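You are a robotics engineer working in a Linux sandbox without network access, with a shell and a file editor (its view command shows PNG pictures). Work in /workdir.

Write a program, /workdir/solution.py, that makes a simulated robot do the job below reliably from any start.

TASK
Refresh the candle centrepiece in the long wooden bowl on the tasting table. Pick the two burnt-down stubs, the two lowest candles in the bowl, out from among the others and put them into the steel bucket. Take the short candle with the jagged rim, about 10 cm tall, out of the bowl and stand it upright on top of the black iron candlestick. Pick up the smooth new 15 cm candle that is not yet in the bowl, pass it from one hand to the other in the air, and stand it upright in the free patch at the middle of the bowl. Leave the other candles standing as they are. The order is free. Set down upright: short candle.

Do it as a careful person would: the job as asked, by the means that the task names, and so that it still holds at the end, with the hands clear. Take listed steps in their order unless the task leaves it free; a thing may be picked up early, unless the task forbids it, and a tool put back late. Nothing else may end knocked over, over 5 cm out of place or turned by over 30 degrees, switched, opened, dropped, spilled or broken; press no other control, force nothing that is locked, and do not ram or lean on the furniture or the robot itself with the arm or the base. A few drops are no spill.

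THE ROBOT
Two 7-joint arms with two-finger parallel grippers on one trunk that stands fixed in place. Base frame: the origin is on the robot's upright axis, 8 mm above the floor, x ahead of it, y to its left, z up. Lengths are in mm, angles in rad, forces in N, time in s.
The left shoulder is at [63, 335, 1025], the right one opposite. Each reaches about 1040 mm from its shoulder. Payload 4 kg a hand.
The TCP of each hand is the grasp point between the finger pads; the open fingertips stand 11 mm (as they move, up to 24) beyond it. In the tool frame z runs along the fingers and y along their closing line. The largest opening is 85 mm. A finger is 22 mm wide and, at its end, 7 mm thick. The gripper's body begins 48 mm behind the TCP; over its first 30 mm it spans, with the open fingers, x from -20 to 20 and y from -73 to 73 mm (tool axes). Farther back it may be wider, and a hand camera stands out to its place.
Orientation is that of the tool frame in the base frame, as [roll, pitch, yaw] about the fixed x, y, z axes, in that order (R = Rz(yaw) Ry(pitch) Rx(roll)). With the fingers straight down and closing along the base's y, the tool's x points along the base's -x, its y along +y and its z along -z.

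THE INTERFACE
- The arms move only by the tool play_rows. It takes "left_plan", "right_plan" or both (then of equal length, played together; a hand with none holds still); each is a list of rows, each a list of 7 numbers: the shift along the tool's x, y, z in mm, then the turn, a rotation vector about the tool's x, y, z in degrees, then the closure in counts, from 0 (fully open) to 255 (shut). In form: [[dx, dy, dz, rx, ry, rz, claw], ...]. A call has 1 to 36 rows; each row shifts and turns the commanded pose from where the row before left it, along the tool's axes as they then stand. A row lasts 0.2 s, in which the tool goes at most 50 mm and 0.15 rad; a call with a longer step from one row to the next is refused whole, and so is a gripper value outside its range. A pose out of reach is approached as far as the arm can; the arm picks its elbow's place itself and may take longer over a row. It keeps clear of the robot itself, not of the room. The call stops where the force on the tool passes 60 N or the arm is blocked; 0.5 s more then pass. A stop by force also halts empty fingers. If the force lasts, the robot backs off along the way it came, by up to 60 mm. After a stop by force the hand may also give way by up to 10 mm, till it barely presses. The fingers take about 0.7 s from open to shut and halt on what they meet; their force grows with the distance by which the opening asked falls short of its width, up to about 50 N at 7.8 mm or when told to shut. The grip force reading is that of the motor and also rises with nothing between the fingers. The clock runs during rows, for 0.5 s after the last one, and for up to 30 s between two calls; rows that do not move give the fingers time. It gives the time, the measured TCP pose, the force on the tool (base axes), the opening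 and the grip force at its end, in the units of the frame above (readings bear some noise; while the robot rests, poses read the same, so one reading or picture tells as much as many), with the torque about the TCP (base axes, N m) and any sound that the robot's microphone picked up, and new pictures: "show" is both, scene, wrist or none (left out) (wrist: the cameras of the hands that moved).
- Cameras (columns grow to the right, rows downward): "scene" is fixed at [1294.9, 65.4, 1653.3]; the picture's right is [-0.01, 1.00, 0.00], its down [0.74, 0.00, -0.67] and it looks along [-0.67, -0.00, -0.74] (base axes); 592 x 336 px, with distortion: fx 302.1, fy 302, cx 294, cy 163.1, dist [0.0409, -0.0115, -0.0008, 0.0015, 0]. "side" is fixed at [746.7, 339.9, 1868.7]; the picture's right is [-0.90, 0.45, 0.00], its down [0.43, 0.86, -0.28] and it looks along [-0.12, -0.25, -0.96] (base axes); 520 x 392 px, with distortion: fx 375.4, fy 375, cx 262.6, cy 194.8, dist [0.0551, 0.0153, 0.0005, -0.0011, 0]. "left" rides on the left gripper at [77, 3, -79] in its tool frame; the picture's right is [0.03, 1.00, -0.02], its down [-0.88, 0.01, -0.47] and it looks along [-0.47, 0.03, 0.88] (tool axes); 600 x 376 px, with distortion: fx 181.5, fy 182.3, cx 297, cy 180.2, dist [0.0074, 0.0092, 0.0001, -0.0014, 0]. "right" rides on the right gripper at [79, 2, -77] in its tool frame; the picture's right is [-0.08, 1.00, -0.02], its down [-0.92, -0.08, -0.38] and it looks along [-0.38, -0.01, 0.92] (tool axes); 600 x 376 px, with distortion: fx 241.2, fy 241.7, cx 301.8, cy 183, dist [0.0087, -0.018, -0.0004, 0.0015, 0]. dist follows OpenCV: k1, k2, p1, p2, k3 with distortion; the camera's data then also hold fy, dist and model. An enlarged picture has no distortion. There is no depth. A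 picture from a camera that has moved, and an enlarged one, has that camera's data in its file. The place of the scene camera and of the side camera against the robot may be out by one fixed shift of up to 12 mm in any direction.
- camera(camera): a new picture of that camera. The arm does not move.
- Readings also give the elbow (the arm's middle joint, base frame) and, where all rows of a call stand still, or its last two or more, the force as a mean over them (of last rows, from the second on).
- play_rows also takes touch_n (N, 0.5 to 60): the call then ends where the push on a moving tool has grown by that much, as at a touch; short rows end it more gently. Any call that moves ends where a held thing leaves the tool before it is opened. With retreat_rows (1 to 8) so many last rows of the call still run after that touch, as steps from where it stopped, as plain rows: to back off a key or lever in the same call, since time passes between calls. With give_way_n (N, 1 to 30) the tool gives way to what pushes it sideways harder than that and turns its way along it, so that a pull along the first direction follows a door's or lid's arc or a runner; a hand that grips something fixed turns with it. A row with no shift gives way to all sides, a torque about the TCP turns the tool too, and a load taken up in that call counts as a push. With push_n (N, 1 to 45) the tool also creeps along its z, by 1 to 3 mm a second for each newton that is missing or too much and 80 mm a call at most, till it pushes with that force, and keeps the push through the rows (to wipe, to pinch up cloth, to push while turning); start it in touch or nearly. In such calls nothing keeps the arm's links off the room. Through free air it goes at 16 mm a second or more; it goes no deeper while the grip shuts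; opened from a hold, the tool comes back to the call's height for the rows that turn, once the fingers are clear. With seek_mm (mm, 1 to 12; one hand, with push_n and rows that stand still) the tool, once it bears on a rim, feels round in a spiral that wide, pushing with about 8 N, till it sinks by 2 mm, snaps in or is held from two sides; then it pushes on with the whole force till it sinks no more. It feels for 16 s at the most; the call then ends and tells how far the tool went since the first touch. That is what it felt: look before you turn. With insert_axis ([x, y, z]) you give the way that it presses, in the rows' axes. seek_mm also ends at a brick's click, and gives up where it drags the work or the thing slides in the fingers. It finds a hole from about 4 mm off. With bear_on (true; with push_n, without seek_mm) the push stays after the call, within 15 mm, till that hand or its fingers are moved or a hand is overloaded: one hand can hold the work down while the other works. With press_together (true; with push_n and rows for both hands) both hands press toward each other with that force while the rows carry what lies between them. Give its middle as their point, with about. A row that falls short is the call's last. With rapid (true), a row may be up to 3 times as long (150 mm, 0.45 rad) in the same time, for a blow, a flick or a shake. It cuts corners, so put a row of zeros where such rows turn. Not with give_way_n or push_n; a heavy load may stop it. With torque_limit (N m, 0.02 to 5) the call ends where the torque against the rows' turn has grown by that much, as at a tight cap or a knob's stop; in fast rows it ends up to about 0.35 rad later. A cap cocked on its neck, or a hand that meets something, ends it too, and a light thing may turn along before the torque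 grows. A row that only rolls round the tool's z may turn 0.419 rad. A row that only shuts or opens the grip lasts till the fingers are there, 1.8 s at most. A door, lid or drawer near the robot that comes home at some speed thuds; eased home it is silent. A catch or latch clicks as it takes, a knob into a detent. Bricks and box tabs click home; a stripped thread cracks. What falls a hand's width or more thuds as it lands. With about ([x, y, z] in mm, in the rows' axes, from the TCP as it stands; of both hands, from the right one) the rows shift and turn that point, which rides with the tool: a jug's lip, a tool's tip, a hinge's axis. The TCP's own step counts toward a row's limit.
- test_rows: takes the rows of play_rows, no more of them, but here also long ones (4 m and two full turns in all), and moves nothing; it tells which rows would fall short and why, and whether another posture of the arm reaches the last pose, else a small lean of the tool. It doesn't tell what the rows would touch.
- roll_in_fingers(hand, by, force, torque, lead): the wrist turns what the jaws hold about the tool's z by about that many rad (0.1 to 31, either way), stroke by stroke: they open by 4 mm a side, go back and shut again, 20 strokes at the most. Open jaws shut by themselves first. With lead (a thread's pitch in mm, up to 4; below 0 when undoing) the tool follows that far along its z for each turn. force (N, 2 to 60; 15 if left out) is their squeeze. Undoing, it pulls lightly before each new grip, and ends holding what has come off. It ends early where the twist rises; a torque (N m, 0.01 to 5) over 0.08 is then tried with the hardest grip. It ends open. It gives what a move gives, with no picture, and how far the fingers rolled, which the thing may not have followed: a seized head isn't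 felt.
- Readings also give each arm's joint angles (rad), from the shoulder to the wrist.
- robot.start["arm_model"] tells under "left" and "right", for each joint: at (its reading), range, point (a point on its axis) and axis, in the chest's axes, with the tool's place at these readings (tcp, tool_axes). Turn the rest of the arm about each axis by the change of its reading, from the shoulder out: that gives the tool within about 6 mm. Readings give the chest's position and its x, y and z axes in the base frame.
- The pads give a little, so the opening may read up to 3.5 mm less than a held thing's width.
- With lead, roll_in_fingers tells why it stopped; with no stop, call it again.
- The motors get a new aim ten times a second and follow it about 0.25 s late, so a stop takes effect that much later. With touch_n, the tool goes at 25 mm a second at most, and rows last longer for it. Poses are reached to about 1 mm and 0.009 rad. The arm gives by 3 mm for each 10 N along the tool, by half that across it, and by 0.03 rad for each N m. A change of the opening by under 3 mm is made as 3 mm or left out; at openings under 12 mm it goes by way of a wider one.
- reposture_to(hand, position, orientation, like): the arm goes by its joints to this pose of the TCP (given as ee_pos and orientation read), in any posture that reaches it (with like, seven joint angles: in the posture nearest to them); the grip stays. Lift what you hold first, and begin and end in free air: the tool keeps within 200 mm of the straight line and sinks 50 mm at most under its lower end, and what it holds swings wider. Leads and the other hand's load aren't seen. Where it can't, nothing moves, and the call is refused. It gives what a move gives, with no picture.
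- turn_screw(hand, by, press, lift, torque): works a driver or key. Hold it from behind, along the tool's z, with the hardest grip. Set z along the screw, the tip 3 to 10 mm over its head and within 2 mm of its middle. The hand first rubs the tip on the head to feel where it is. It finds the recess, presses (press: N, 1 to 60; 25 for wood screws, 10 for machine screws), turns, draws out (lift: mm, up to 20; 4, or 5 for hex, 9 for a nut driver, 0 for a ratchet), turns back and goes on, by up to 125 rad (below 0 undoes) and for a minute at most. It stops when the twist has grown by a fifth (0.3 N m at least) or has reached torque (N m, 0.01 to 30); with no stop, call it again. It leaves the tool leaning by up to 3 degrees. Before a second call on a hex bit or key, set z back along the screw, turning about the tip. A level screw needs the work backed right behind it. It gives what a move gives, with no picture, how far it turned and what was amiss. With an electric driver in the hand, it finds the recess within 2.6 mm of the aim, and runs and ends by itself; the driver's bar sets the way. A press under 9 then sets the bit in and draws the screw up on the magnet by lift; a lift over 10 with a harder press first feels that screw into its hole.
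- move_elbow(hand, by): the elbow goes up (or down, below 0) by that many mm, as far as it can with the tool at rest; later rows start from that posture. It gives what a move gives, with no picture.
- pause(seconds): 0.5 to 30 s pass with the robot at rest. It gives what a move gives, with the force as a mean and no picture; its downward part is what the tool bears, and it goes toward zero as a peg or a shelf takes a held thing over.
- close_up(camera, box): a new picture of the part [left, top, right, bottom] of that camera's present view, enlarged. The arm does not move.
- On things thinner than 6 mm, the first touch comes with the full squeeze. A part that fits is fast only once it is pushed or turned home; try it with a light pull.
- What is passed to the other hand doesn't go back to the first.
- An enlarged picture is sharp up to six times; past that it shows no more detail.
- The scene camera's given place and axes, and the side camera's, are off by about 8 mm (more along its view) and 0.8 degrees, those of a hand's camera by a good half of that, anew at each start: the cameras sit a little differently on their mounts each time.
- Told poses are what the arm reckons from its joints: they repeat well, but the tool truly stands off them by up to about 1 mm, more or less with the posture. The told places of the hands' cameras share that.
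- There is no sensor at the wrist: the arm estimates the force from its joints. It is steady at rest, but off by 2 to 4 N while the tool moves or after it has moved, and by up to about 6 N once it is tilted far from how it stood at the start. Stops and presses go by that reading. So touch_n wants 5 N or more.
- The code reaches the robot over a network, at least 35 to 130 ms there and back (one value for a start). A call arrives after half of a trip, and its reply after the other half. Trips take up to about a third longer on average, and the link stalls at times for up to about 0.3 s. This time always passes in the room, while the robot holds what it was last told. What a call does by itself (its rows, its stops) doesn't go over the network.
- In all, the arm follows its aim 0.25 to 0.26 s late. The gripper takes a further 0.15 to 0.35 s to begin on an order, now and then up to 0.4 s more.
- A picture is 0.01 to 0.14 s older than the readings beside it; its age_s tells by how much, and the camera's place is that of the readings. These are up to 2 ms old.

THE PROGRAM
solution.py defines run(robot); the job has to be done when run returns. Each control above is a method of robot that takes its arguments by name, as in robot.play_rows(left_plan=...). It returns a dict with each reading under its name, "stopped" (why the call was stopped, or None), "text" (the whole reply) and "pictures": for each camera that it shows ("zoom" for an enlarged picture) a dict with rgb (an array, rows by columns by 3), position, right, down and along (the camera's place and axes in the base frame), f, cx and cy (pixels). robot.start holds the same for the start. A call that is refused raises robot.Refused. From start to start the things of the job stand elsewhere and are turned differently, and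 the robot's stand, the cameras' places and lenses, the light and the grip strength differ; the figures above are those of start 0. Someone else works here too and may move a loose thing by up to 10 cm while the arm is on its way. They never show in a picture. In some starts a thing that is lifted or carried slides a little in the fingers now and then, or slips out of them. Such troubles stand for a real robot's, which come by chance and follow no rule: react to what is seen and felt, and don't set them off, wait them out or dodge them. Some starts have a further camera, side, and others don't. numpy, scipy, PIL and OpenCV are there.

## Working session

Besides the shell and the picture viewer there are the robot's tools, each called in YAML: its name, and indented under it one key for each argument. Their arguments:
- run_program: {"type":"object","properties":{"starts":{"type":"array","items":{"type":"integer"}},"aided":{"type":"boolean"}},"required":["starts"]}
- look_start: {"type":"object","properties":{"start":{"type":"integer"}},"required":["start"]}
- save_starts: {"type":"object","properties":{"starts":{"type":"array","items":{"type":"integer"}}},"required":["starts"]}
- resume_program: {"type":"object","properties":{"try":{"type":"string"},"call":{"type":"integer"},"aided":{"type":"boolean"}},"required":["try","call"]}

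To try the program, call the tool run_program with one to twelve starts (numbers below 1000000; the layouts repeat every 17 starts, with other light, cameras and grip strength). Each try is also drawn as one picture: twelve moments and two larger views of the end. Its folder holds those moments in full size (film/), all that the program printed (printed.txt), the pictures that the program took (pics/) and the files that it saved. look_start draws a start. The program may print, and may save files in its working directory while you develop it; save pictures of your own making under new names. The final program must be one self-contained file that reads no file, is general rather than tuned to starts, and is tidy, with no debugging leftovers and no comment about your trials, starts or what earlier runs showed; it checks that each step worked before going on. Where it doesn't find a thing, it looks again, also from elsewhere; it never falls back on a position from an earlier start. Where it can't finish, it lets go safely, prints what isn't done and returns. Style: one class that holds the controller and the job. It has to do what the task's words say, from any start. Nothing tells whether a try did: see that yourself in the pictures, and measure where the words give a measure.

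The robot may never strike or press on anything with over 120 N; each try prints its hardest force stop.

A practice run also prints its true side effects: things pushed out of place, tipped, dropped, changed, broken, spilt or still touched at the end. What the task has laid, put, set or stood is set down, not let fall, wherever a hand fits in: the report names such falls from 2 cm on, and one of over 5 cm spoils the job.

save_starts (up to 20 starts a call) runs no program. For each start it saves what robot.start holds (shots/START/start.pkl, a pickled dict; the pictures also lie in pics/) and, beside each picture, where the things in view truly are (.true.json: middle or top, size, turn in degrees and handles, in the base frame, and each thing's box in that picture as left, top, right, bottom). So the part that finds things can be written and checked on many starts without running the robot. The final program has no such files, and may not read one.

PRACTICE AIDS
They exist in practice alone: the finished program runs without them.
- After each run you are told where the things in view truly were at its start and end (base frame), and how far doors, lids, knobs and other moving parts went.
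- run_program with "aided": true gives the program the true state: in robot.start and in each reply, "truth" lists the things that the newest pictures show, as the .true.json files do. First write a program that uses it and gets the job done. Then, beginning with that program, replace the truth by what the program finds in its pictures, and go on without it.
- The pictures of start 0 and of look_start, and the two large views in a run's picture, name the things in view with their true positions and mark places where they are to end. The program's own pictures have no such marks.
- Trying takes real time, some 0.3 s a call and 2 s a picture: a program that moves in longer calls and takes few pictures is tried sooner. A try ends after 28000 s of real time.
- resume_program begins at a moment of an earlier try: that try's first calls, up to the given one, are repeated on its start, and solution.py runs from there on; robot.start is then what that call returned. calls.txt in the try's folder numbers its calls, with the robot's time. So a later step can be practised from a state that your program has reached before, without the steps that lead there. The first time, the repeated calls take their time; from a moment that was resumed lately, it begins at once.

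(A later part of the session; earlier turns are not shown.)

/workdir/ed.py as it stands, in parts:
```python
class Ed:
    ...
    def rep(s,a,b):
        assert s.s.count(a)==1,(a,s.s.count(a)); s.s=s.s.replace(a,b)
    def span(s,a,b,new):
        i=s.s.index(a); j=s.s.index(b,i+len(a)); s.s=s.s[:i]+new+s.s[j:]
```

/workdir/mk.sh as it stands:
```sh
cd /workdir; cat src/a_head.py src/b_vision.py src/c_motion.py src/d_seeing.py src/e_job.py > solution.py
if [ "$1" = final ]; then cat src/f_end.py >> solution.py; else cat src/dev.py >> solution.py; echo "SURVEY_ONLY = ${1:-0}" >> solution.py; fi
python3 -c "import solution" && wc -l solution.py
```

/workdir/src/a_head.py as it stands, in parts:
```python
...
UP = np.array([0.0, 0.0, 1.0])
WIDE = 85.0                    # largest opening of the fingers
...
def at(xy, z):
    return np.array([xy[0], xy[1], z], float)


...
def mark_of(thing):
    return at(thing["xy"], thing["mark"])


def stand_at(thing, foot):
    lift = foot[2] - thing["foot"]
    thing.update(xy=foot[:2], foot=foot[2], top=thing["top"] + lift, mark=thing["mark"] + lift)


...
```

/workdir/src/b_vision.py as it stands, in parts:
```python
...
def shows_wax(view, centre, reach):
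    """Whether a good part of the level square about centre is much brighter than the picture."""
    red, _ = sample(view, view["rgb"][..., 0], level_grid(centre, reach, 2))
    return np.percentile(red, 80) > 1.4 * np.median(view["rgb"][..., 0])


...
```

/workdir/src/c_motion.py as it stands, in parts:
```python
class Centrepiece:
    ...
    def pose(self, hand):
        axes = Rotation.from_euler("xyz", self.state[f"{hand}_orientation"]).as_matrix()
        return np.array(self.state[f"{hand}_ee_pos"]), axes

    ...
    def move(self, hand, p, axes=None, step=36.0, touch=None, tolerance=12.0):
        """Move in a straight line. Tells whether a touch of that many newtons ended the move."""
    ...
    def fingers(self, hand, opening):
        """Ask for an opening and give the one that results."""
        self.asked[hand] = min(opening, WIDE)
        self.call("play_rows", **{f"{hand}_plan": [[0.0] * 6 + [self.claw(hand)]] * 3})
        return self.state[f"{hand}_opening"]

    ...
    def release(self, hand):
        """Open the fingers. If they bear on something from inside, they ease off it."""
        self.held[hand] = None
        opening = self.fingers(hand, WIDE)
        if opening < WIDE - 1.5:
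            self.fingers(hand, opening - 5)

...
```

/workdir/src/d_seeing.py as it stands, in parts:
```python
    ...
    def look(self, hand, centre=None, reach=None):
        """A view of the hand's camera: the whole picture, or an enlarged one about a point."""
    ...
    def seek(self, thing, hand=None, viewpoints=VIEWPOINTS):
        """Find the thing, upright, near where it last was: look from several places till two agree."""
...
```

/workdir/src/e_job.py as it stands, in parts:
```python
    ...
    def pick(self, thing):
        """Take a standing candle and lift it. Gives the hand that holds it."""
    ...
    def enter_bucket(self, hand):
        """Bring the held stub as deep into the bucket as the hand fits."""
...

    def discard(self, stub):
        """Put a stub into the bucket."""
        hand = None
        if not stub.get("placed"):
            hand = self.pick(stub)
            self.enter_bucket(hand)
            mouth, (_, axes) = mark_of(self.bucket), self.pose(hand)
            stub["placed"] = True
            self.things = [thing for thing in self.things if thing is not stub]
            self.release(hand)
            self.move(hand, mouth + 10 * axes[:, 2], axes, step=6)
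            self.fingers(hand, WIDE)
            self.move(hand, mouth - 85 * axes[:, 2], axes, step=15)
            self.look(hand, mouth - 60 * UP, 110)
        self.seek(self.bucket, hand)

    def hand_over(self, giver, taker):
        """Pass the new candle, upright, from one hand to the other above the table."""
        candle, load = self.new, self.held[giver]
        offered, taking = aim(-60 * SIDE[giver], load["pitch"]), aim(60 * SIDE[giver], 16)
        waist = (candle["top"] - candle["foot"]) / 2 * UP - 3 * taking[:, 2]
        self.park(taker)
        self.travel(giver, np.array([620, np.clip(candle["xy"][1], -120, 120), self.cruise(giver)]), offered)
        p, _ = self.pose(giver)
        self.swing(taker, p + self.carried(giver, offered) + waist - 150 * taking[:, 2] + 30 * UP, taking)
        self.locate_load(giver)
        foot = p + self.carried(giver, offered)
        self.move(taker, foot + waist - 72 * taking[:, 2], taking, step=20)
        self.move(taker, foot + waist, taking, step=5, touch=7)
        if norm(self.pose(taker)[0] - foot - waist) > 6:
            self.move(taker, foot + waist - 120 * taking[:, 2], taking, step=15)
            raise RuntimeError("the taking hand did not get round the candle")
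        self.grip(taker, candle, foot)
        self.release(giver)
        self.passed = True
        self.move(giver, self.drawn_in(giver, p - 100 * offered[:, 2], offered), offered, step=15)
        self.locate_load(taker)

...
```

```bash
cd /workdir && cat src/b_vision.py src/c_motion.py
```

```text
def view_of(picture):
    """A picture without distortion, with its camera's origin and projection matrix."""
    rgb = picture["rgb"].astype(np.float32)
    lens = np.array([[picture["f"], 0, picture["cx"]], [0, picture.get("fy", picture["f"]), picture["cy"]], [0, 0, 1]])
    if "dist" in picture:
        maps = cv2.initUndistortRectifyMap(lens, np.array(picture["dist"]), None, lens, rgb.shape[1::-1], cv2.CV_32FC1)
        rgb = cv2.remap(rgb, *maps, cv2.INTER_LINEAR, borderMode=cv2.BORDER_REPLICATE)
    axes = np.array([picture["right"], picture["down"], picture["along"]])
    return {"rgb": rgb, "origin": np.array(picture["position"]), "matrix": lens @ axes, "f": picture["f"]}


def turned_view(view, turn):
    """The view of a hand's camera, turned about the TCP by a rotation vector in the tool's axes."""
    p, axes = view["pose"]
    rotation = Rotation.from_rotvec(axes @ turn).as_matrix()
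    return {**view, "origin": p + rotation @ (view["origin"] - p), "matrix": view["matrix"] @ rotation.T}


def pixels_per_mm(view, point):
    return view["f"] / max((point - view["origin"]) @ view["matrix"][2], 30.0)


def project(view, points):
    q = (points - view["origin"]) @ view["matrix"].T
    return q[..., :2] / np.maximum(q[..., 2:], 1.0)


def ray(view, pixel):
    direction = np.linalg.solve(view["matrix"], [*pixel, 1.0])
    return direction / norm(direction)


def on_level(view, direction, z):
    return view["origin"] + direction * (z - view["origin"][2]) / min(direction[2], -1e-3)


def sample(view, image, points):
    """The image's values at a grid of points in space, and which of these the picture holds."""
    uv = project(view, points).astype(np.float32)
    inside = np.all((uv > 0) & (uv < np.array(image.shape[1::-1]) - 1), axis=-1)
    return cv2.remap(image, uv, None, cv2.INTER_LINEAR, borderMode=cv2.BORDER_REPLICATE), inside


def level_grid(centre, reach, step):
    """Points on the level of centre, indexed by x and y."""
    x, y = np.meshgrid(*(np.arange(-r, r + step / 2, step) for r in np.broadcast_to(reach, 2)), indexing="ij")
    return centre + np.stack([x, y, 0 * x], axis=-1)


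def rays_of(sightings):
    """Origins and directions."""
    return np.array([[view["origin"], ray(view, pixel)] for view, pixel, _ in sightings]).reshape(-1, 2, 3)


def misses(rays, point):
    return np.cross(point - rays[:, 0], rays[:, 1])


def meeting_point(rays):
    across = np.eye(3) - rays[:, 1, :, None] * rays[:, 1, None, :]
    return np.linalg.lstsq(across.sum(axis=0), np.einsum("nij,nj->i", across, rays[:, 0]), rcond=None)[0]


def triangulate(sightings, tolerance, plausible):
    """The points on which sightings from different places agree, the best attested first, each
    with its sightings."""
    rays, clear = rays_of(sightings), np.array([sighting[2] for sighting in sightings])
    places = np.array([np.argmax(norm(rays[:, 0] - origin) < 20) for origin in rays[:, 0]])
    pairs = [list(pair) for pair in itertools.combinations(range(len(rays)), 2) if np.ptp(places[list(pair)])]
    points = [meeting_point(rays[pair]) for pair in pairs if np.dot(*rays[pair, 1]) < 0.98]
    gaps = [norm(misses(rays, point)) for point in points if plausible(point)]
    votes = np.array([np.where(gap < tolerance, clear * (1 - 0.5 * gap / tolerance), 0) for gap in gaps])
    found = []
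    while len(votes):
        by_place = np.stack([votes[:, places == place].max(axis=1) for place in set(places)], axis=1)
        score = by_place.sum(axis=1) - by_place.max(axis=1)
        if score.max() < 0.35:
            break
        members = np.flatnonzero(votes[score.argmax()])
        point = meeting_point(rays[members])
        votes[:, members] = 0
        if all(norm(point[:2] - other[:2]) > 60 for other, _ in found):
            found.append((point, [sightings[k] for k in members]))
    return found


def find_wicks(view, near):
    """Small dark spots with plain wax all round, at about the distance of the point near, as
    sightings: (view, pixel, clearness)."""
    scale = pixels_per_mm(view, near)
    rgb = cv2.GaussianBlur(view["rgb"], (0, 0), max(0.5, 0.3 * scale)) + 1
    grey = rgb.mean(axis=2)
    disc = cv2.getStructuringElement(cv2.MORPH_ELLIPSE, (2 * int(4 * scale + 1.5) + 1,) * 2)
    dark = 1 - grey / cv2.morphologyEx(grey, cv2.MORPH_CLOSE, disc)
    labels, _ = ndimage.label(dark > 0.18, np.ones((3, 3)))
    turn = np.linspace(0, 2 * np.pi, 32, endpoint=False)
    rings = scale * np.array([8, 11, 14])[:, None, None] * np.stack([np.cos(turn), np.sin(turn)], axis=-1)
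    bright, found = np.percentile(grey, 99), []
    for label, box in enumerate(ndimage.find_objects(labels), 1):
        spot = np.where(labels[box] == label, dark[box], 0)
        spot[spot < 0.6 * spot.max()] = 0
        length, area = np.ptp(np.argwhere(spot), axis=0).max() / scale, spot.sum() / scale ** 2
        if spot.max() > 0.24 and length < 25 and area > 0.5:
            centre = np.add(ndimage.center_of_mass(spot), [box[0].start, box[1].start])[::-1]
            around = cv2.remap(rgb, (centre + rings).astype(np.float32), None, cv2.INTER_LINEAR).reshape(-1, 3) + 1
            low, high = np.percentile(around.mean(axis=1), [6, 94])
            red, _, blue = np.median(around, axis=0)
            waxen = 0.28 < blue / red < 0.85 or (red > 245 and blue > 0.5 * red)  # a bright top may burn out
            clear = np.log(low / grey[box][spot > 0].min() * low / high)
            if clear > FAINT and low > 0.42 * bright and waxen:
                found.append((view, centre, clear))
    return found


def find_circle(view, centre, reach, radii, step, rim=False, allow=None):
    """The best level circle about the point centre, as a sighting whose clearness is the share of
    it that shows: as an edge or, for a rim, as a bright line. allow tells where its middle may be."""
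    grid = level_grid(centre, np.add(reach, max(radii) + 3 * step), step)
    rgb, inside = sample(view, np.log(cv2.GaussianBlur(view["rgb"], (0, 0), 0.8) + 20), grid)
    if rim:
        xx, xy, yy = (ndimage.gaussian_filter(rgb[..., 2], 1.2, order) for order in ((2, 0), (1, 1), (0, 2)))
        across = 12 * (yy - xx - 2j * xy)
    else:
        x, y = (ndimage.gaussian_filter(rgb, (1, 1, 0), order) for order in ((1, 0, 0), (0, 1, 0)))
        across = 64 * ((x + 1j * y) ** 2).sum(axis=2)
    across = across * inside / (np.abs(across) + 0.15)
    offsets = level_grid(np.zeros(3), step * np.ceil(max(radii) / step + 3), step) @ [1, 1j, 0]
    allowed = np.all(np.abs(grid - centre)[..., :2] <= reach, axis=-1) & (allow(grid) if allow else True)
    best = (view, np.zeros(2), 0.0)
    for radius in radii:
        ring = np.exp(-0.5 * ((np.abs(offsets) - radius) / (0.8 * step)) ** 2)
        share = signal.fftconvolve(across, ring * np.exp(-2j * np.angle(offsets)) / ring.sum(), "same").real * allowed
        k = np.unravel_index(share.argmax(), share.shape)
        if share[k] > best[2]:
            best = (view, project(view, grid[k]), share[k])
    return best


def shows_wax(view, centre, reach):
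    """Whether a good part of the level square about centre is much brighter than the picture."""
    red, _ = sample(view, view["rgb"][..., 0], level_grid(centre, reach, 2))
    return np.percentile(red, 80) > 1.4 * np.median(view["rgb"][..., 0])


def pale_parts(view):
    """1 where the picture shows wax or sand, 0 on wood, cloth and iron."""
    blue = cv2.medianBlur(view["rgb"][..., 2].astype(np.uint8), 5)
    return cv2.threshold(blue, 0, 1, cv2.THRESH_OTSU)[1].astype(np.float32)


def best_level(views, images, grid, levels):
    """The height of the level on which the details of images taken side by side fall together."""
    scores = []
    for z in levels:
        details = []
        for view, image in zip(views, images):
            flat, inside = sample(view, image, grid + z * UP)
            fine, coarse = (cv2.GaussianBlur(flat, (0, 0), sigmaX=blur, sigmaY=1.5) for blur in (1, 2.5))
            details.append(inside * np.tanh(40 * (fine - coarse)))
        scores.append((np.sum(details, axis=0) ** 2).sum() - np.square(details).sum())
    return levels[np.argmax(scores)]


def outline_of_sand(views, grid):
    """Middle, axes (across and along) and half sizes of the largest area that is pale in the views."""
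    samples = [sample(view, pale_parts(view), grid) for view in views]
    pale, seen = sum(value * inside for value, inside in samples), sum(inside for _, inside in samples)
    labels, _ = ndimage.label(ndimage.binary_closing(pale > 0.7 * seen + 0.1, iterations=4))
    points = grid[labels == 1 + np.bincount(labels.ravel(), minlength=2)[1:].argmax()][:, :2]
    if len(points) < 1000:
        raise RuntimeError("the bowl is not to be seen")
    ys = np.unique(points[:, 1])
    ys = ys[len(ys) // 6:len(ys) - len(ys) // 6]
    near_edge = np.array([(points[points[:, 1] == y, 0].min(), y) for y in ys])  # tall candles hide the far one
    dx, dy = np.median(near_edge[-(len(ys) // 2):] - near_edge[:len(ys) // 2], axis=0)
    axes = np.array([[dy, dx], [-dx, dy]]) / np.hypot(dx, dy)
    across, along = (points @ axes).T
    near = np.percentile(near_edge @ axes[:, 0], 30)
    far = np.percentile([across[points[:, 1] == y].max() for y in ys], 35)
    ends = np.percentile(along[across < (near + far) / 2], [0.2, 99.8])
    low, high = np.array([near, ends[0]]), np.array([far, ends[1]])
    return {"xy": axes @ (low + high) / 2, "axes": axes, "half": (high - low) / 2}


def mount_error(view, p, axes):
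    """The shift of a hand's camera, in the tool's axes, that puts the light edges of the open
    finger pads where its picture shows them."""
    grey = np.log(cv2.GaussianBlur(view["rgb"][..., 2], (0, 0), 1.0) + 10)
    inner, outer, rear = WIDE / 2 + 2, WIDE / 2 + 7, -26.0
    edges = [(inner, z, 1, 0) for z in np.linspace(rear + 1, 10, 14)]
    edges += [(outer, z, -1, 0) for z in np.linspace(rear + 1, 0, 8)]
    edges += [(y, rear, 0, 1.5) for y in np.linspace(inner + 1, outer - 1, 8)]
    spots = np.array([[(11, side * (y + k * dy), z + k * dz) for y, z, dy, dz in edges for side in (-1, 1)]
                      for k in (0.6, -0.6)])
    shift = np.zeros(3)
    for reach, count in ((18, 45), (1, 11)):
        shifts = shift + np.array(list(itertools.product(np.linspace(-reach, reach, count), repeat=3)))
        light, dark = (sample(view, grey, p + (side - shifts[:, None]).reshape(count ** 2, -1, 3) @ axes.T)[0]
                       for side in spots)
        shift = shifts[np.tanh(2 * (light - dark)).reshape(len(shifts), -1).mean(axis=1).argmax()]
    return shift


class Centrepiece:
    """Controller and job. A step that fails raises RuntimeError and is tried again after a fresh look."""

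    def __init__(self, robot):
        self.robot = robot
        self.state = dict(robot.start)
        self.asked = {hand: WIDE for hand in HANDS}
        self.held = {hand: None for hand in HANDS}
        self.parked = set()
        self.things, self.stubs = [], []
        self.surveys, self.passed = 0, False
        self.table = self.ceiling = self.bowl = None
        self.bucket = self.stick = self.new = self.jagged = self.taker = None
        self.shoulder, self.links, self.cameras = {}, {}, {}
        for hand in HANDS:
            model = robot.start["arm_model"][hand]
            joints = np.array(model["point"] + [model["tcp"]]) + robot.start["chest position"]
            self.shoulder[hand] = at(joints[0], joints[1][2])
            self.links[hand] = norm(np.diff(joints[1::2], axis=0))
            view, (p, axes) = view_of(robot.start["pictures"][hand]), self.pose(hand)
            self.cameras[hand] = {**view, "origin": (view["origin"] - p) @ axes, "matrix": view["matrix"] @ axes,
                                  "shift": np.zeros(3), "turn": np.zeros(3)}

    # ---- arm geometry ----

    def pose(self, hand):
        axes = Rotation.from_euler("xyz", self.state[f"{hand}_orientation"]).as_matrix()
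        return np.array(self.state[f"{hand}_ee_pos"]), axes

    def bearing(self, hand, xy):
        dx, dy = xy[:2] - self.shoulder[hand][:2]
        return np.degrees(np.arctan2(dy, dx))

    def nearer_hand(self, xy):
        return min(HANDS, key=lambda hand: norm(xy[:2] - self.shoulder[hand][:2]))

    def wrist(self, hand, p, axes):
        """The wrist as seen from the shoulder, for one pose or for many."""
        return p - self.links[hand][2] * axes[..., 2] - self.shoulder[hand]

    def slack(self, hand, p, axes):
        """How much farther the arm could reach."""
        return self.links[hand][:2].sum() - STRETCH - norm(self.wrist(hand, p, axes))

    def drawn_in(self, hand, p, axes):
        """The point itself or the nearest one at its height where the arm reaches and bears its load."""
        wrist = self.wrist(hand, p, axes)
        reach, out = self.links[hand][:2].sum() - STRETCH, norm(wrist[..., :2])
        excess = out - np.sqrt(np.maximum(reach ** 2 - wrist[..., 2] ** 2, 1.0))
        if self.held[hand]:
            masses = np.add(ARM_MASSES, [0, 0, self.held[hand]["mass"]])
            levers = [norm(v[..., :2]) for v in (self.elbow(hand, wrist), wrist, p - self.shoulder[hand])]
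            excess = np.maximum(excess, (masses @ levers - SHOULDER_MOMENT) / (masses @ [0.6, 1, 1]))
        return p - (np.maximum(excess, 0) / out)[..., None] * wrist * [1, 1, 0]

    def elbow(self, hand, wrist):
        """The raised elbow as seen from the shoulder."""
        upper, fore, _ = self.links[hand]
        span = norm(wrist)[..., None]
        along = wrist / span
        across = UP - along * along[..., 2:]
        ahead = np.minimum((upper ** 2 - fore ** 2 + span ** 2) / (2 * span), upper)
        return ahead * along + np.sqrt(upper ** 2 - ahead ** 2) * across / norm(across)[..., None]

    def posture(self, hand, p, axes):
        """Joint angles for a pose, with the elbow up and the wrist unwound."""
        wrist = self.wrist(hand, p, axes)
        elbow = self.elbow(hand, wrist)
        yaw = np.arctan2(wrist[1], wrist[0])
        ahead = np.array([np.cos(yaw), np.sin(yaw), 0])
        upper, fore = (np.arctan2(v @ ahead, v[2]) for v in (elbow, wrist - elbow))
        rest = aim(np.degrees(yaw), np.degrees(fore) - 90).T @ axes
        twist = np.arctan(rest[1, 2] / (rest[0, 2] or 1e-9))
        rest = Rotation.from_rotvec(-twist * UP).as_matrix() @ rest
        bend, roll = np.arctan2(rest[0, 2], rest[2, 2]), np.arctan2(rest[1, 0], rest[1, 1])
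        side = SIDE[hand]
        return [float(q) for q in (-side * yaw, upper, 0, fore - upper, side * twist, -bend, side * roll)]

    def off_sand(self, xy):
        """How far outside the bowl's sand a place lies; below zero, inside."""
        return (np.abs((xy[..., :2] - self.bowl["xy"]) @ self.bowl["axes"]) - self.bowl["half"]).max(axis=-1)

    def ground(self, xy):
        """Height of what lies below: the table, the bowl with its rim, or the chair backs."""
        sand = self.bowl["sand"]
        rim = np.interp(self.off_sand(xy), [-15, 30, 80, 130], [sand, sand + 40, sand + 40, self.table])
        chairs = np.interp(xy[..., 0], [350, 430], [self.table + 215, self.table])
        return np.maximum(rim, chairs)

    def clearance(self, hand, p, axes, opening, skip=None):
        """Free room round the hand and the arm, for each of many poses."""
        parts = hand_spheres(opening)
        wrist = self.wrist(hand, p, axes)
        elbow = self.elbow(hand, wrist)
        arm = [wrist + k * (elbow - wrist) for k in np.linspace(0, 1, 9)] + [k * elbow for k in (0.6, 0.8)]
        centres = np.concatenate([p[:, None] + parts[:, :3] @ axes.transpose(0, 2, 1),
                                  self.shoulder[hand] + np.stack(arm, axis=1)], axis=1)
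        radii = np.r_[parts[:, 3], np.linspace(48, 62, len(arm))]
        gap = centres[..., 2] - self.ground(centres[..., :2]) + 6
        for thing in self.things:
            if thing is not skip:
                beside = norm(centres[..., :2] - thing["xy"]) - thing["radius"]
                above = centres[..., 2] - thing["top"]
                outside = np.hypot(np.maximum(beside, 0), np.maximum(above, 0))
                gap = np.minimum(gap, outside + np.minimum(np.maximum(beside, above), 0))
        return (gap - radii).min(axis=1)

    # ---- moving ----

    def call(self, control, **arguments):
        reply = getattr(self.robot, control)(**arguments)
        self.state.update(reply)
        return reply

    def claw(self, hand):
        return int(round(255 * (1 - self.asked[hand] / WIDE)))

    def rows(self, hand, p, axes, step):
        """Rows along a straight line that start and end gently and stay in reach."""
        p0, axes0 = self.pose(hand)
        turn = turn_between(axes0, axes)
        count = int(np.ceil(max(norm(p - p0) / step, norm(turn) / 0.11, 1)))
        pace = np.r_[0.2, 0.6, np.ones(count - 1), 0.6, 0.3, 0.1] if step > 8 else np.ones(count)
        rows, here, facing = [], p0, axes0
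        for share in np.r_[np.cumsum(pace) / pace.sum(), 1.0]:
            turned = axes0 @ Rotation.from_rotvec(share * turn).as_matrix()
            there = p0 + share * (p - p0)
            if norm(turn) > 0.1 and share < 0.999:
                there = self.drawn_in(hand, there, turned)
            row = np.r_[facing.T @ (there - here), np.degrees(turn_between(facing, turned))]
            rows.append(row.tolist() + [self.claw(hand)])
            here, facing = there, turned
        return rows

    def move(self, hand, p, axes=None, step=36.0, touch=None, tolerance=12.0):
        """Move in a straight line. Tells whether a touch of that many newtons ended the move."""
        axes = self.pose(hand)[1] if axes is None else axes
        rows = self.rows(hand, p, axes, step)
        options = {"touch_n": touch} if touch else {}
        self.parked.discard(hand)
        for first in range(0, len(rows), 36):
            stopped = self.call("play_rows", **{f"{hand}_plan": rows[first:first + 36]}, **options)["stopped"]
            self.check_holds()
            if stopped and touch:
                return True
            if stopped:
                raise RuntimeError(f"the {hand} arm was {stopped}")
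        if norm(self.pose(hand)[0] - p) > tolerance:
            raise RuntimeError(f"the {hand} arm fell short of its aim")
        return False

    def swing(self, hand, p, axes):
        """Go through free air by the joints, into a fresh posture."""
        self.parked.discard(hand)
        stopped = self.call("reposture_to", hand=hand, position=p.tolist(), like=self.posture(hand, p, axes),
                            orientation=Rotation.from_matrix(axes).as_euler("xyz").tolist())["stopped"]
        self.check_holds()
        if stopped:
            raise RuntimeError(f"the {hand} arm was {stopped}")

    def cruise(self, hand):
        """Height of the TCP at which the hand and its load pass over everything."""
        load = self.held[hand]
        return self.ceiling + 50 + (max(load["hang"], 50) if load else 50)

    def rise(self, hand):
        p, axes = self.pose(hand)
        if self.ceiling and p[2] < self.cruise(hand) - 15:
            self.move(hand, self.drawn_in(hand, at(p, self.cruise(hand)), axes), axes, step=28)

    def travel(self, hand, p, axes):
        """Rise, then go across to the point, or to above it if it lies low."""
        self.rise(hand)
        over = self.drawn_in(hand, at(p, max(p[2], self.cruise(hand))), axes)
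        here, facing = self.pose(hand)
        whole = np.r_[facing.T @ (over - here), np.degrees(turn_between(facing, axes))].tolist()
        verdict = self.robot.test_rows(**{f"{hand}_plan": [whole + [self.claw(hand)]]})
        if "joint" not in verdict.get(f"{hand} hand would fall short", "").replace("joint 4", ""):
            self.move(hand, over, axes, tolerance=np.inf)
        here, facing = self.pose(hand)
        if norm(here - over) > 12 or norm(turn_between(facing, axes)) > 0.1:
            self.swing(hand, over, axes)

    def park(self, hand):
        """Take the arm out to its own side, high over the table."""
        if hand not in self.parked:
            self.rise(hand)
            p, axes = np.array([500, 640 * SIDE[hand], self.shoulder[hand][2] + 275]), aim(35 * SIDE[hand], 50)
            try:
                self.swing(hand, p, axes)
            except self.robot.Refused:
                self.move(hand, p, axes)
            self.parked.add(hand)

    def fingers(self, hand, opening):
        """Ask for an opening and give the one that results."""
        self.asked[hand] = min(opening, WIDE)
        self.call("play_rows", **{f"{hand}_plan": [[0.0] * 6 + [self.claw(hand)]] * 3})
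        return self.state[f"{hand}_opening"]

    def grip(self, hand, thing, foot):
        """Shut the fingers on an upright candle whose foot is at that point."""
        width = self.fingers(hand, 0.0)
        if not 55 < width < WIDE - 1.5:
            self.fingers(hand, WIDE)
            raise RuntimeError(f"the {hand} hand missed the {thing['name']}")
        p, axes = self.pose(hand)
        self.held[hand] = {"thing": thing, "width": width, "mass": WAX_MASS * (thing["top"] - thing["foot"]),
                           "pitch": np.degrees(np.arcsin(-axes[2, 2])), "hang": p[2] - foot[2],
                           "lead": (foot - p) @ np.cross(UP, axes[:, 1])}

    def carried(self, hand, axes):
        """The way from the TCP to the foot of the held candle, while that is upright."""
        load = self.held[hand]
        return load["lead"] * np.cross(UP, axes[:, 1]) - load["hang"] * UP

    def release(self, hand):
        """Open the fingers. If they bear on something from inside, they ease off it."""
        self.held[hand] = None
        opening = self.fingers(hand, WIDE)
        if opening < WIDE - 1.5:
            self.fingers(hand, opening - 5)

    def check_holds(self):
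        """Notice a candle that has left the fingers; it is then looked for below them."""
        for hand, load in self.held.items():
            if load and self.state[f"{hand}_opening"] < load["width"] - 15:
                self.held[hand] = None
                p, _ = self.pose(hand)
                stand_at(load["thing"], at(p, self.bowl["sand"] if self.off_sand(p) < 40 else self.table))
                raise RuntimeError(f"the {load['thing']['name']} slipped out of the {hand} hand")
```

```bash
cd /workdir && cat src/d_seeing.py src/dev.py src/f_end.py; cat an.py lg.sh ed.py
```

```text
    # ---- seeing ----

    def look(self, hand, centre=None, reach=None):
        """A view of the hand's camera: the whole picture, or an enlarged one about a point."""
        camera, (p, axes) = self.cameras[hand], self.pose(hand)
        if centre is None:
            picture = self.call("camera", camera=hand)["pictures"][hand]
        else:
            local, size = (centre - p) @ axes, np.array(camera["rgb"].shape[1::-1])
            half = np.clip(reach * pixels_per_mm(camera, local), 20, size / 2)
            middle = np.clip(project(camera, local), half, size - half)
            box = [int(edge) for edge in np.r_[middle - half, middle + half]]
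            picture = self.call("close_up", camera=hand, box=box)["pictures"]["zoom"]
        view = {**view_of(picture), "hand": hand, "pose": (p, axes)}
        view["origin"] = view["origin"] + axes @ camera["shift"]
        return turned_view(view, camera["turn"])

    def gaze(self, hand, target, offset):
        """Go to that offset from the target, high up, and face it so that it shows past the fingers."""
        p = at(target[:2] + offset, self.cruise(hand))
        ahead = self.bearing(hand, p)
        way = target - self.drawn_in(hand, p, aim(ahead, 55)) - aim(ahead, 55) @ self.cameras[hand]["origin"]
        yaw = ahead + np.clip(np.degrees(np.arctan2(way[1], way[0])) - ahead, -25, 25)
        pitch = np.degrees(np.arctan2(-way[2], way @ aim(yaw, 0)[:, 2])) - 12
        self.travel(hand, p, aim(yaw, np.clip(pitch, 35, 60)))

    def wicks(self, hand, centre, reach):
        """Sightings of wicks about a point. A faint spot counts only if a closer picture shows it clearly."""
        spots = sorted(find_wicks(self.look(hand, centre, reach), centre), key=lambda spot: -spot[2])
        faint = [spot for spot in spots if spot[2] < CLEAR and reach > 60]
        for view, pixel, _ in faint[:3]:
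            point = view["origin"] + ray(view, pixel) * norm(centre - view["origin"])
            closer = find_wicks(self.look(hand, point, 40), point)
            spots += [spot for spot in closer if norm(misses(rays_of([spot]), point))[0] < 4]
        return [spot for spot in spots if spot[2] >= CLEAR]

    def marks(self, hand, thing, reach):
        """Sightings of what may be the thing's mark, up to that far from where it should be."""
        mark, radius = mark_of(thing), thing["radius"]
        if thing["name"] in ("bucket", "candlestick"):
            view = self.look(hand, mark, reach + radius)
            radii = np.arange(0.92 * radius, 1.09 * radius, 1.0)
            circle = find_circle(view, mark, reach, radii, 1.25, rim=thing["name"] == "bucket")
            return [circle] if circle[2] > 0.36 else []
        others = np.array([mark_of(other) for other in self.things if other is not thing])
        return [wick for wick in self.wicks(hand, mark, reach + 20) if norm(misses(rays_of([wick]), others)).min() > 8]

    def sight(self, hand, thing, reach=25):
        """Correct the thing's place by one picture. Tells whether it was seen."""
        for view, pixel, _ in sorted(self.marks(hand, thing, reach), key=lambda sighting: -sighting[2]):
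            xy = on_level(view, ray(view, pixel), thing["mark"])[:2]
            if norm(xy - thing["xy"]) < reach:
                thing["xy"] = xy
                return True
        return False

    def unmoved(self, hand, thing):
        """Whether the thing is seen where it should be."""
        xy, seen = thing["xy"], self.sight(hand, thing, 12)
        thing["xy"] = xy
        return seen

    def seek(self, thing, hand=None, viewpoints=VIEWPOINTS):
        """Find the thing, upright, near where it last was: look from several places till two agree."""
        hand, mark = hand or self.nearer_hand(thing["xy"]), mark_of(thing)
        self.park(OTHER[hand])
        sightings = []
        for offset in viewpoints:
            self.gaze(hand, mark, offset)
            sightings += self.marks(hand, thing, 120)
            found = triangulate(sightings, 4, lambda p: norm(p - mark) < 170 and abs(p[2] - mark[2]) < 14)
            if found:
                point = found[0][0]
                thing.update(xy=point[:2], mark=point[2], top=thing["top"] + point[2] - mark[2])
                return
        raise LookupError(f"the {thing['name']} is not to be seen standing")

    def seek_with_neighbours(self, thing):
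        """Find the thing, and also any candle close to it that is no longer where it was."""
        hand = self.nearer_hand(thing["xy"])
        self.seek(thing, hand)
        for other in self.things:
            close = other is not thing and norm(other["xy"] - thing["xy"]) < 190
            if close and not self.unmoved(hand, other):
                with contextlib.suppress(LookupError):
                    self.seek(other, hand, VIEWPOINTS[:3])

    def locate_load(self, hand):
        """Measure, with the cameras of both hands, how the candle sits in the fingers."""
        load, (p, axes) = self.held[hand], self.pose(hand)
        wick = p + self.carried(hand, axes) + (load["thing"]["mark"] - load["thing"]["foot"]) * UP
        sightings = [sighting for eye in HANDS for sighting in self.wicks(eye, wick, 55)]
        for point, _ in triangulate(sightings, 4, lambda q: norm(q - wick) < 35)[:1]:
            load["hang"] += wick[2] - point[2]
            load["lead"] += (point - wick) @ np.cross(UP, axes[:, 1])

    def survey(self):
        """Find the table, the bowl and everything in and before it. Each attempt looks from other places."""
        views, attempt = [], self.surveys
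        self.surveys += 1
        for hand in HANDS:
            lookout = self.shoulder[hand] + [420 - 30 * attempt, SIDE[hand] * (140 + 40 * attempt), 260]
            self.swing(hand, lookout, aim(0, 52))
            p, axes = self.pose(hand)
            self.cameras[hand]["shift"] += mount_error(self.look(hand, p - 8 * axes[:, 2], 55), p, axes)
            views.append(self.look(hand))
            for inward in (120, 300):
                self.move(hand, lookout - [0, SIDE[hand] * inward, 0])
                views.append(self.look(hand))
        grid = level_grid(np.array([900.0, 0, 0]), (400, 1300), 5)
        greys = [np.log(view["rgb"].mean(axis=2) + 20) for view in views]
        self.table = best_level(views, greys, grid, np.arange(600.0, 950, 4))
        self.ceiling = self.table + 340
        self.bowl = outline_of_sand(views, grid + (self.table + 50) * UP)

        sightings, (across, along) = [], self.bowl["axes"].T
        stations = np.linspace(1, -1, 6) * (0.95 - 0.1 * attempt) * self.bowl["half"][1]
        for k, station in enumerate(stations):
            centre = self.bowl["xy"] + station * along + 30 * across
            hand = "left" if k < 2 or (k < 4 and centre[1] > 0) else "right"
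            self.park(OTHER[hand])
            self.gaze(hand, at(centre, self.table + 160), (-240 if (k + attempt) % 2 else -140, 0))
            views.append(self.look(hand))
            for aside in (-190, 190):
                tile = at(centre + (np.clip(station + aside, stations[-1] + 140, stations[0] - 140) - station) * along,
                          self.table + 160)
                sightings += self.wicks(hand, tile, 125)

        def in_bowl(p):
            return self.off_sand(p) < 20 and 50 < p[2] - self.table < 340

        turns = self.align_cameras([group for _, group in triangulate(sightings, 10, in_bowl)])
        views = [turned_view(view, turns[view["hand"]]) for view in views]
        sightings = [(turned_view(view, turns[view["hand"]]), *rest) for view, *rest in sightings]
        self.measure_bowl(views)
        self.name_candles([point for point, _ in triangulate(sightings, 4, in_bowl)])
        self.bucket, self.stick, self.new = (self.discover(name, views) for name in ("bucket", "candlestick", "new candle"))
        self.ceiling = max(thing["top"] for thing in self.things)
        self.taker = self.nearer_hand(self.free_patch())

    def align_cameras(self, groups):
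        """Turn each hand's camera so that the rays to every wick meet. Gives the turns."""
        def errors(turns):
            parts = [turns / 0.008]
            for group in groups:
                rays = rays_of([(turned_view(view, turns.reshape(2, 3)[HANDS.index(view["hand"])]), *rest)
                                for view, *rest in group])
                parts.append(misses(rays, meeting_point(rays)).ravel())
            return np.concatenate(parts)

        turns = dict(zip(HANDS, optimize.least_squares(errors, np.zeros(6), loss="soft_l1").x.reshape(2, 3)))
        for hand in HANDS:
            self.cameras[hand]["turn"] += turns[hand]
        return turns

    def measure_bowl(self, views):
        grid = level_grid(at(self.bowl["xy"], 0), (400, 900), 4)
        greys = [np.log(view["rgb"].mean(axis=2) + 20) for view in views]
        self.table = best_level(views, greys, grid, self.table + np.arange(-14, 15, 2))
        grid = level_grid(at(self.bowl["xy"], 0), np.abs(self.bowl["axes"]) @ self.bowl["half"] + 30, 4)
        pale = [0.1 * pale_parts(view) for view in views]
        sand = best_level(views, pale, grid, self.table + np.arange(24, 67, 2))
        self.bowl = {**outline_of_sand(views, grid + sand * UP), "sand": sand}
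        if not 2.5 < self.bowl["half"][1] / self.bowl["half"][0] < 6:
            raise RuntimeError("the long bowl is not to be seen")

    def name_candles(self, wicks):
        """The two lowest candles in the bowl are the stubs, and the next is the jagged one."""
        sand = self.bowl["sand"]
        wicks = sorted((wick for wick in wicks if wick[2] > sand + 18), key=lambda wick: wick[2])
        names = itertools.chain(["stub", "stub", "jagged candle"], itertools.repeat("tall candle"))
        self.things = [make_thing(name, wick, sand) for name, wick in zip(names, wicks)]
        if len(wicks) < 5 or any(abs(low["top"] - sand - SIZES[low["name"]][0]) > 20 for low in self.things[:3]):
            raise RuntimeError("two stubs and a jagged candle are not to be seen in the bowl")
        self.stubs, self.jagged = self.things[:2], self.things[2]

    def discover(self, name, views):
        """Find a round thing on the table beside the bowl, and measure it from close by."""
        height, radius, sunk = SIZES[name]
        centre, places = np.array([750, 0, self.table + height]), []
        for view in views:
            def allow(grid, view=view):
                free = self.off_sand(grid) > 50 + radius
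                for thing in self.things:
                    free &= norm(grid[..., :2] - thing["xy"]) > thing["radius"] + radius - 15
                pale = sample(view, pale_parts(view), grid)[0] > 0.5
                return free & pale if name == "new candle" else free

            radii = radius * np.linspace(0.92, 1.08, 5)
            _, pixel, share = find_circle(view, centre, (400, 950), radii, 3.5, name == "bucket", allow)
            if share > 0.45:
                places.append((on_level(view, ray(view, pixel), centre[2]), share))
        while places:
            place = max(places, key=lambda a: sum(share ** 3 for b, share in places if norm(a[0] - b) < 30))[0]
            places = [other for other in places if norm(other[0] - place) > 30]
            thing = make_thing(name, place - sunk * UP, self.table)
            try:
                self.seek(thing, viewpoints=VIEWPOINTS[:4])
            except LookupError:
                continue
            self.things.append(thing)
            return thing
        raise RuntimeError(f"the {name} is not to be seen")



import pickle, traceback
np.set_printoptions(precision=1, suppress=True, linewidth=200)
NAMES = {'stub': 'candle stub', 'jagged candle': 'short ragged candle', 'new candle': 'new pillar candle', 'bucket': 'steel spittoon', 'candlestick': 'iron candlestick'}
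class Dev(Centrepiece):
    def say(s, *a):
        s.log.append(' '.join(str(x) for x in a))
    def call(s, control, **a):
        r = super().call(control, **a)
        if 'truth' in r: s.tr = r['truth']
        if control in ('play_rows', 'reposture_to'):
            h = a.get('hand') or ('left' if 'left_plan' in a else 'right')
            s.say(control[:4], h[0], r['t'], r[h+'_ee_pos'], 'o', r[h+'_opening'], 'F', r[h+'_contact_force'], 'q', np.round(r[h+'_joint angles'],1).tolist(), int(r[h+'_elbow'][2]), 'T' if 'touch_n' in a else '', ('STOP ' + r['stopped'][:150]) if r['stopped'] else '', [('SOUND', v) for k, v in r.items() if 'sound' in k or 'heard' in k] or '')
        if control == 'play_rows' and 'short' in r['text']: s.say('SHORT', [l for l in r['text'].splitlines() if 'short' in l])
        return r
    def look(s, hand, centre=None, reach=None):
        v = super().look(hand, centre, reach)
        tag = '/'.join(f.name for f in traceback.extract_stack()[:-1] if hasattr(Centrepiece, f.name) and f.name != 'run')
        s.pics.append(dict(v, rgb=v['rgb'].round().astype(np.uint8), tag=tag, centre=centre, reach=reach, truth=s.tr, t=s.state['t']))
        return v
    def err(s, th):
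        c = [t for t in s.tr if t['name'] == NAMES.get(th['name']) and 'centre' in t]
        if not c: return f"{mark_of(th)}"
        t = min(c, key=lambda t: norm(np.array(t['centre'][:2])-th['xy']))
        return f"{mark_of(th)} err {at(th['xy'], th['top'])-at(t['centre'], t.get('foot_top_z', [0, 0])[1])} tilt {t.get('tilt')}"
    def sight(s, hand, thing, reach=25):
        r = super().sight(hand, thing, reach); s.say('SIGHT', len(s.pics)-1, thing['name'], reach, s.err(thing) if r else 'NOT SEEN'); return r
    def seek(s, thing, *a, **k):
        n = len(s.pics)
        try: super().seek(thing, *a, **k); s.say('SEEK', n, len(s.pics)-n, thing['name'], s.err(thing))
        except (RuntimeError, LookupError) as e: s.say('SEEK', n, len(s.pics)-n, 'FAILED', e, mark_of(thing)); raise
    def locate_load(s, hand):
        l = s.held[hand]; a = l['hang'], l['lead']; super().locate_load(hand); p, R = s.pose(hand)
        t = [at(t['centre'], t['foot_top_z'][0])-p-s.carried(hand, R) for t in s.tr if t['name'] == NAMES[l['thing']['name']] and 'foot_top_z' in t]
        s.say('LOAD', len(s.pics)-2, np.array(a), np.array([l['hang'], l['lead']]), 'err', t)
    def survey(s):
        try: super().survey()
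        finally:
            s.tr = s.robot.start.get('truth', [])
            s.say('SURVEY table', s.table, s.bowl and {k: v for k, v in s.bowl.items() if k != 'axes'}, [(c['shift'], 1000*c['turn']) for c in s.cameras.values()])
            for t in s.tr:
                if 'middle' in t['name'] and s.bowl and 'sand' in s.bowl: s.say('SURVEY err', at(s.bowl['xy'], s.bowl['sand'])-t['top'], s.table+45-t['top'][2], round((np.degrees(np.arctan2(*s.bowl['axes'][::-1, 0]))-t['yaw']) % 360-180, 1), 'patch', s.things and s.free_patch()-t['top'])
            for th in s.things: s.say('THING', th['name'], round(th['top']-th['foot']), s.err(th))
        if SURVEY_ONLY: raise KeyboardInterrupt
    def plan_grasp(s, thing, xy=None, **k):
        g = super().plan_grasp(thing, xy, **k)
        if xy is None: s.say('PLAN', thing['name'], *[f"{k} {v if k == 'hand' else round(float(v), 1)}" for k, v in g.items() if k not in ('p', 'axes')])
        return g
    def plan_pinch(s, stub, goal):
        g = super().plan_pinch(stub, goal); r = g['hand'], g['axes'], g['offset']; s.say('HOOK', r[0], capped(goal-stub['xy'], 200 if g['firm'] else 35), np.degrees([np.arctan2(r[1][1, 2], r[1][0, 2]), np.arcsin(-r[1][2, 2]), np.arcsin(r[1][2, 1])]), r[2], round(g['room'])); return g
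def run(robot):
    global print
    j = Dev(robot); j.pics = []; j.log = []; j.tr = robot.start.get('truth', []); say = print
    print = lambda *a: (j.say('PRINT', *a), say(*a))
    try: j.run(); j.say('END')
    except KeyboardInterrupt: pass
    except Exception as e: j.say('FAIL', traceback.format_exc()); say('FAIL', e); j.look('left'); j.look('right')
    pickle.dump(j.pics, open('pics.pkl', 'wb')); pickle.dump(robot.start, open('start.pkl', 'wb')); open('log.txt', 'w').write('\n'.join(j.log)+'\n')


def run(robot):
    Centrepiece(robot).run()
import sys,re,pickle,numpy as np
for d in sys.argv[1:]:
    L=open(d+'/log.txt').read().splitlines(); out=[]
    for i,l in enumerate(L):
        l2=re.sub(r'\s+',' ',re.sub(r' q \[[^]]*\] \d+','',l)).replace(', ',',')
        if l.startswith(('SIGHT','SEEK','THING')):
            m=re.search(r'err \[([^]]*)\]',l); e=np.array(m.group(1).split(),float) if m else np.zeros(3)
            if 'NOT SEEN' in l or 'FAILED' in l or np.abs(e).max()>5.5 or (l.startswith('SEEK') and int(l.split()[2])>2): out.append(l2)
        elif l.startswith(('PRINT','FAIL','END')) or 'Error' in l: out.append(l2)
        elif l.startswith('LOAD'): out.append(l2.replace('array',''))
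        elif 'SOUND' in l and 'thud' not in l or ('STOP' in l and ' T STOP' not in l) or 'blocked' in l: out.append(l2[:220])
    print('==',d,'hooks',sum(l.startswith('HOOK') for l in L),'plans',[' '.join(l.split()[k] for k in (1,-9,-7,-3)).replace('left','L').replace('right','R') for l in L if l.startswith('PLAN')][2:],'touch stops',sum(' T STOP' in l for l in L),'things',sum(l.startswith('THING') for l in L))
    for l in out: print('  ',l[:230])
for d in "$@"; do echo "== $d"; grep -E "^[A-Z]|STOP|SOUND|Error" $d/log.txt | grep -vE "${SKIP:-^XX}" | sed -e 's/ q \[[^]]*\] [0-9]* / /;s/stopped in row//;s/(.* hand): the force on the tool changed.*//;s/array//g;s/np.float64//g' -e "s/, /,/g;s/'//g;s/\.0\b//g;s/  */ /g" | cut -c1-${W:-200}; done
class Ed:
    def __init__(s,p): s.p='/workdir/src/'+p; s.s=open(s.p).read()
    def __enter__(s): return s
    def __exit__(s,e,*a):
        if e is None: open(s.p,'w').write(s.s)
    def rep(s,a,b):
        assert s.s.count(a)==1,(a,s.s.count(a)); s.s=s.s.replace(a,b)
    def span(s,a,b,new):
        i=s.s.index(a); j=s.s.index(b,i+len(a)); s.s=s.s[:i]+new+s.s[j:]
```

```bash
cd /workdir && cat > /tmp/e.py <<'EOF'
from ed import Ed
with Ed('e_job.py') as e:
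    e.span('    def discard(self, stub):','    def hand_over(','''    def discard(self, stub):
        """Put a stub into the bucket, and check that wax shows in it and that it still stands."""
        hand = None
        if not stub.get("placed"):
            hand = self.pick(stub)
            self.enter_bucket(hand)
            mouth, (_, axes) = mark_of(self.bucket), self.pose(hand)
            stand_at(stub, at(mouth, self.table))
            stub["placed"] = True
            self.release(hand)
            self.move(hand, mouth + 10 * axes[:, 2], axes, step=6)
            self.fingers(hand, WIDE)
            self.move(hand, mouth - 85 * axes[:, 2], axes, step=15)
            if not shows_wax(self.look(hand, mouth - 60 * UP, 110), mouth - 60 * UP, 40):
                stub["placed"] = False
                raise RuntimeError("the stub is not to be seen in the bucket")
        self.seek(self.bucket, hand)

''')
with Ed('b_vision.py') as e:
    e.rep('A step that fails raises RuntimeError and is tried again after a fresh look.','A step that fails raises an error and is tried again after a fresh look.')
EOF
PYTHONPATH=. python3 /tmp/e.py && sh mk.sh 0
```

```text
Traceback (most recent call last):
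  File "/tmp/e.py", line 23, in <module>
    e.rep('A step that fails raises RuntimeError and is tried again after a fresh look.','A step that fails raises an error and is tried again after a fresh look.')
    ~~~~~^^^^^^^^^^^^^^^^^^^^^^^^^^^^^^^^^^^^^^^^^^^^^^^^^^^^^^^^^^^^^^^^^^^^^^^^^^^^^^^^^^^^^^^^^^^^^^^^^^^^^^^^^^^^^^^^^^^^^^^^^^^^^^^^^^^^^^^^^^^^^^^^^^^^^^^^^^^
  File "/workdir/ed.py", line 7, in rep
    assert s.s.count(a)==1,(a,s.s.count(a)); s.s=s.s.replace(a,b)
           ^^^^^^^^^^^^^^^
AssertionError: ('A step that fails raises RuntimeError and is tried again after a fresh look.', 0)
```

```bash
cd /workdir && cat > /tmp/e.py <<'EOF'
from ed import Ed
with Ed('e_job.py') as e:
    e.rep('''in the bucket")
        self.seek(self.bucket, hand)''','''in the bucket")
        self.things = [thing for thing in self.things if thing is not stub]
        self.seek(self.bucket, hand)''')
with Ed('c_motion.py') as e:
    e.rep('A step that fails raises RuntimeError and is tried again after a fresh look.','A step that fails raises an error and is tried again after a fresh look.')
EOF
PYTHONPATH=. python3 /tmp/e.py && sh mk.sh 0
```

```text
1159 solution.py
```

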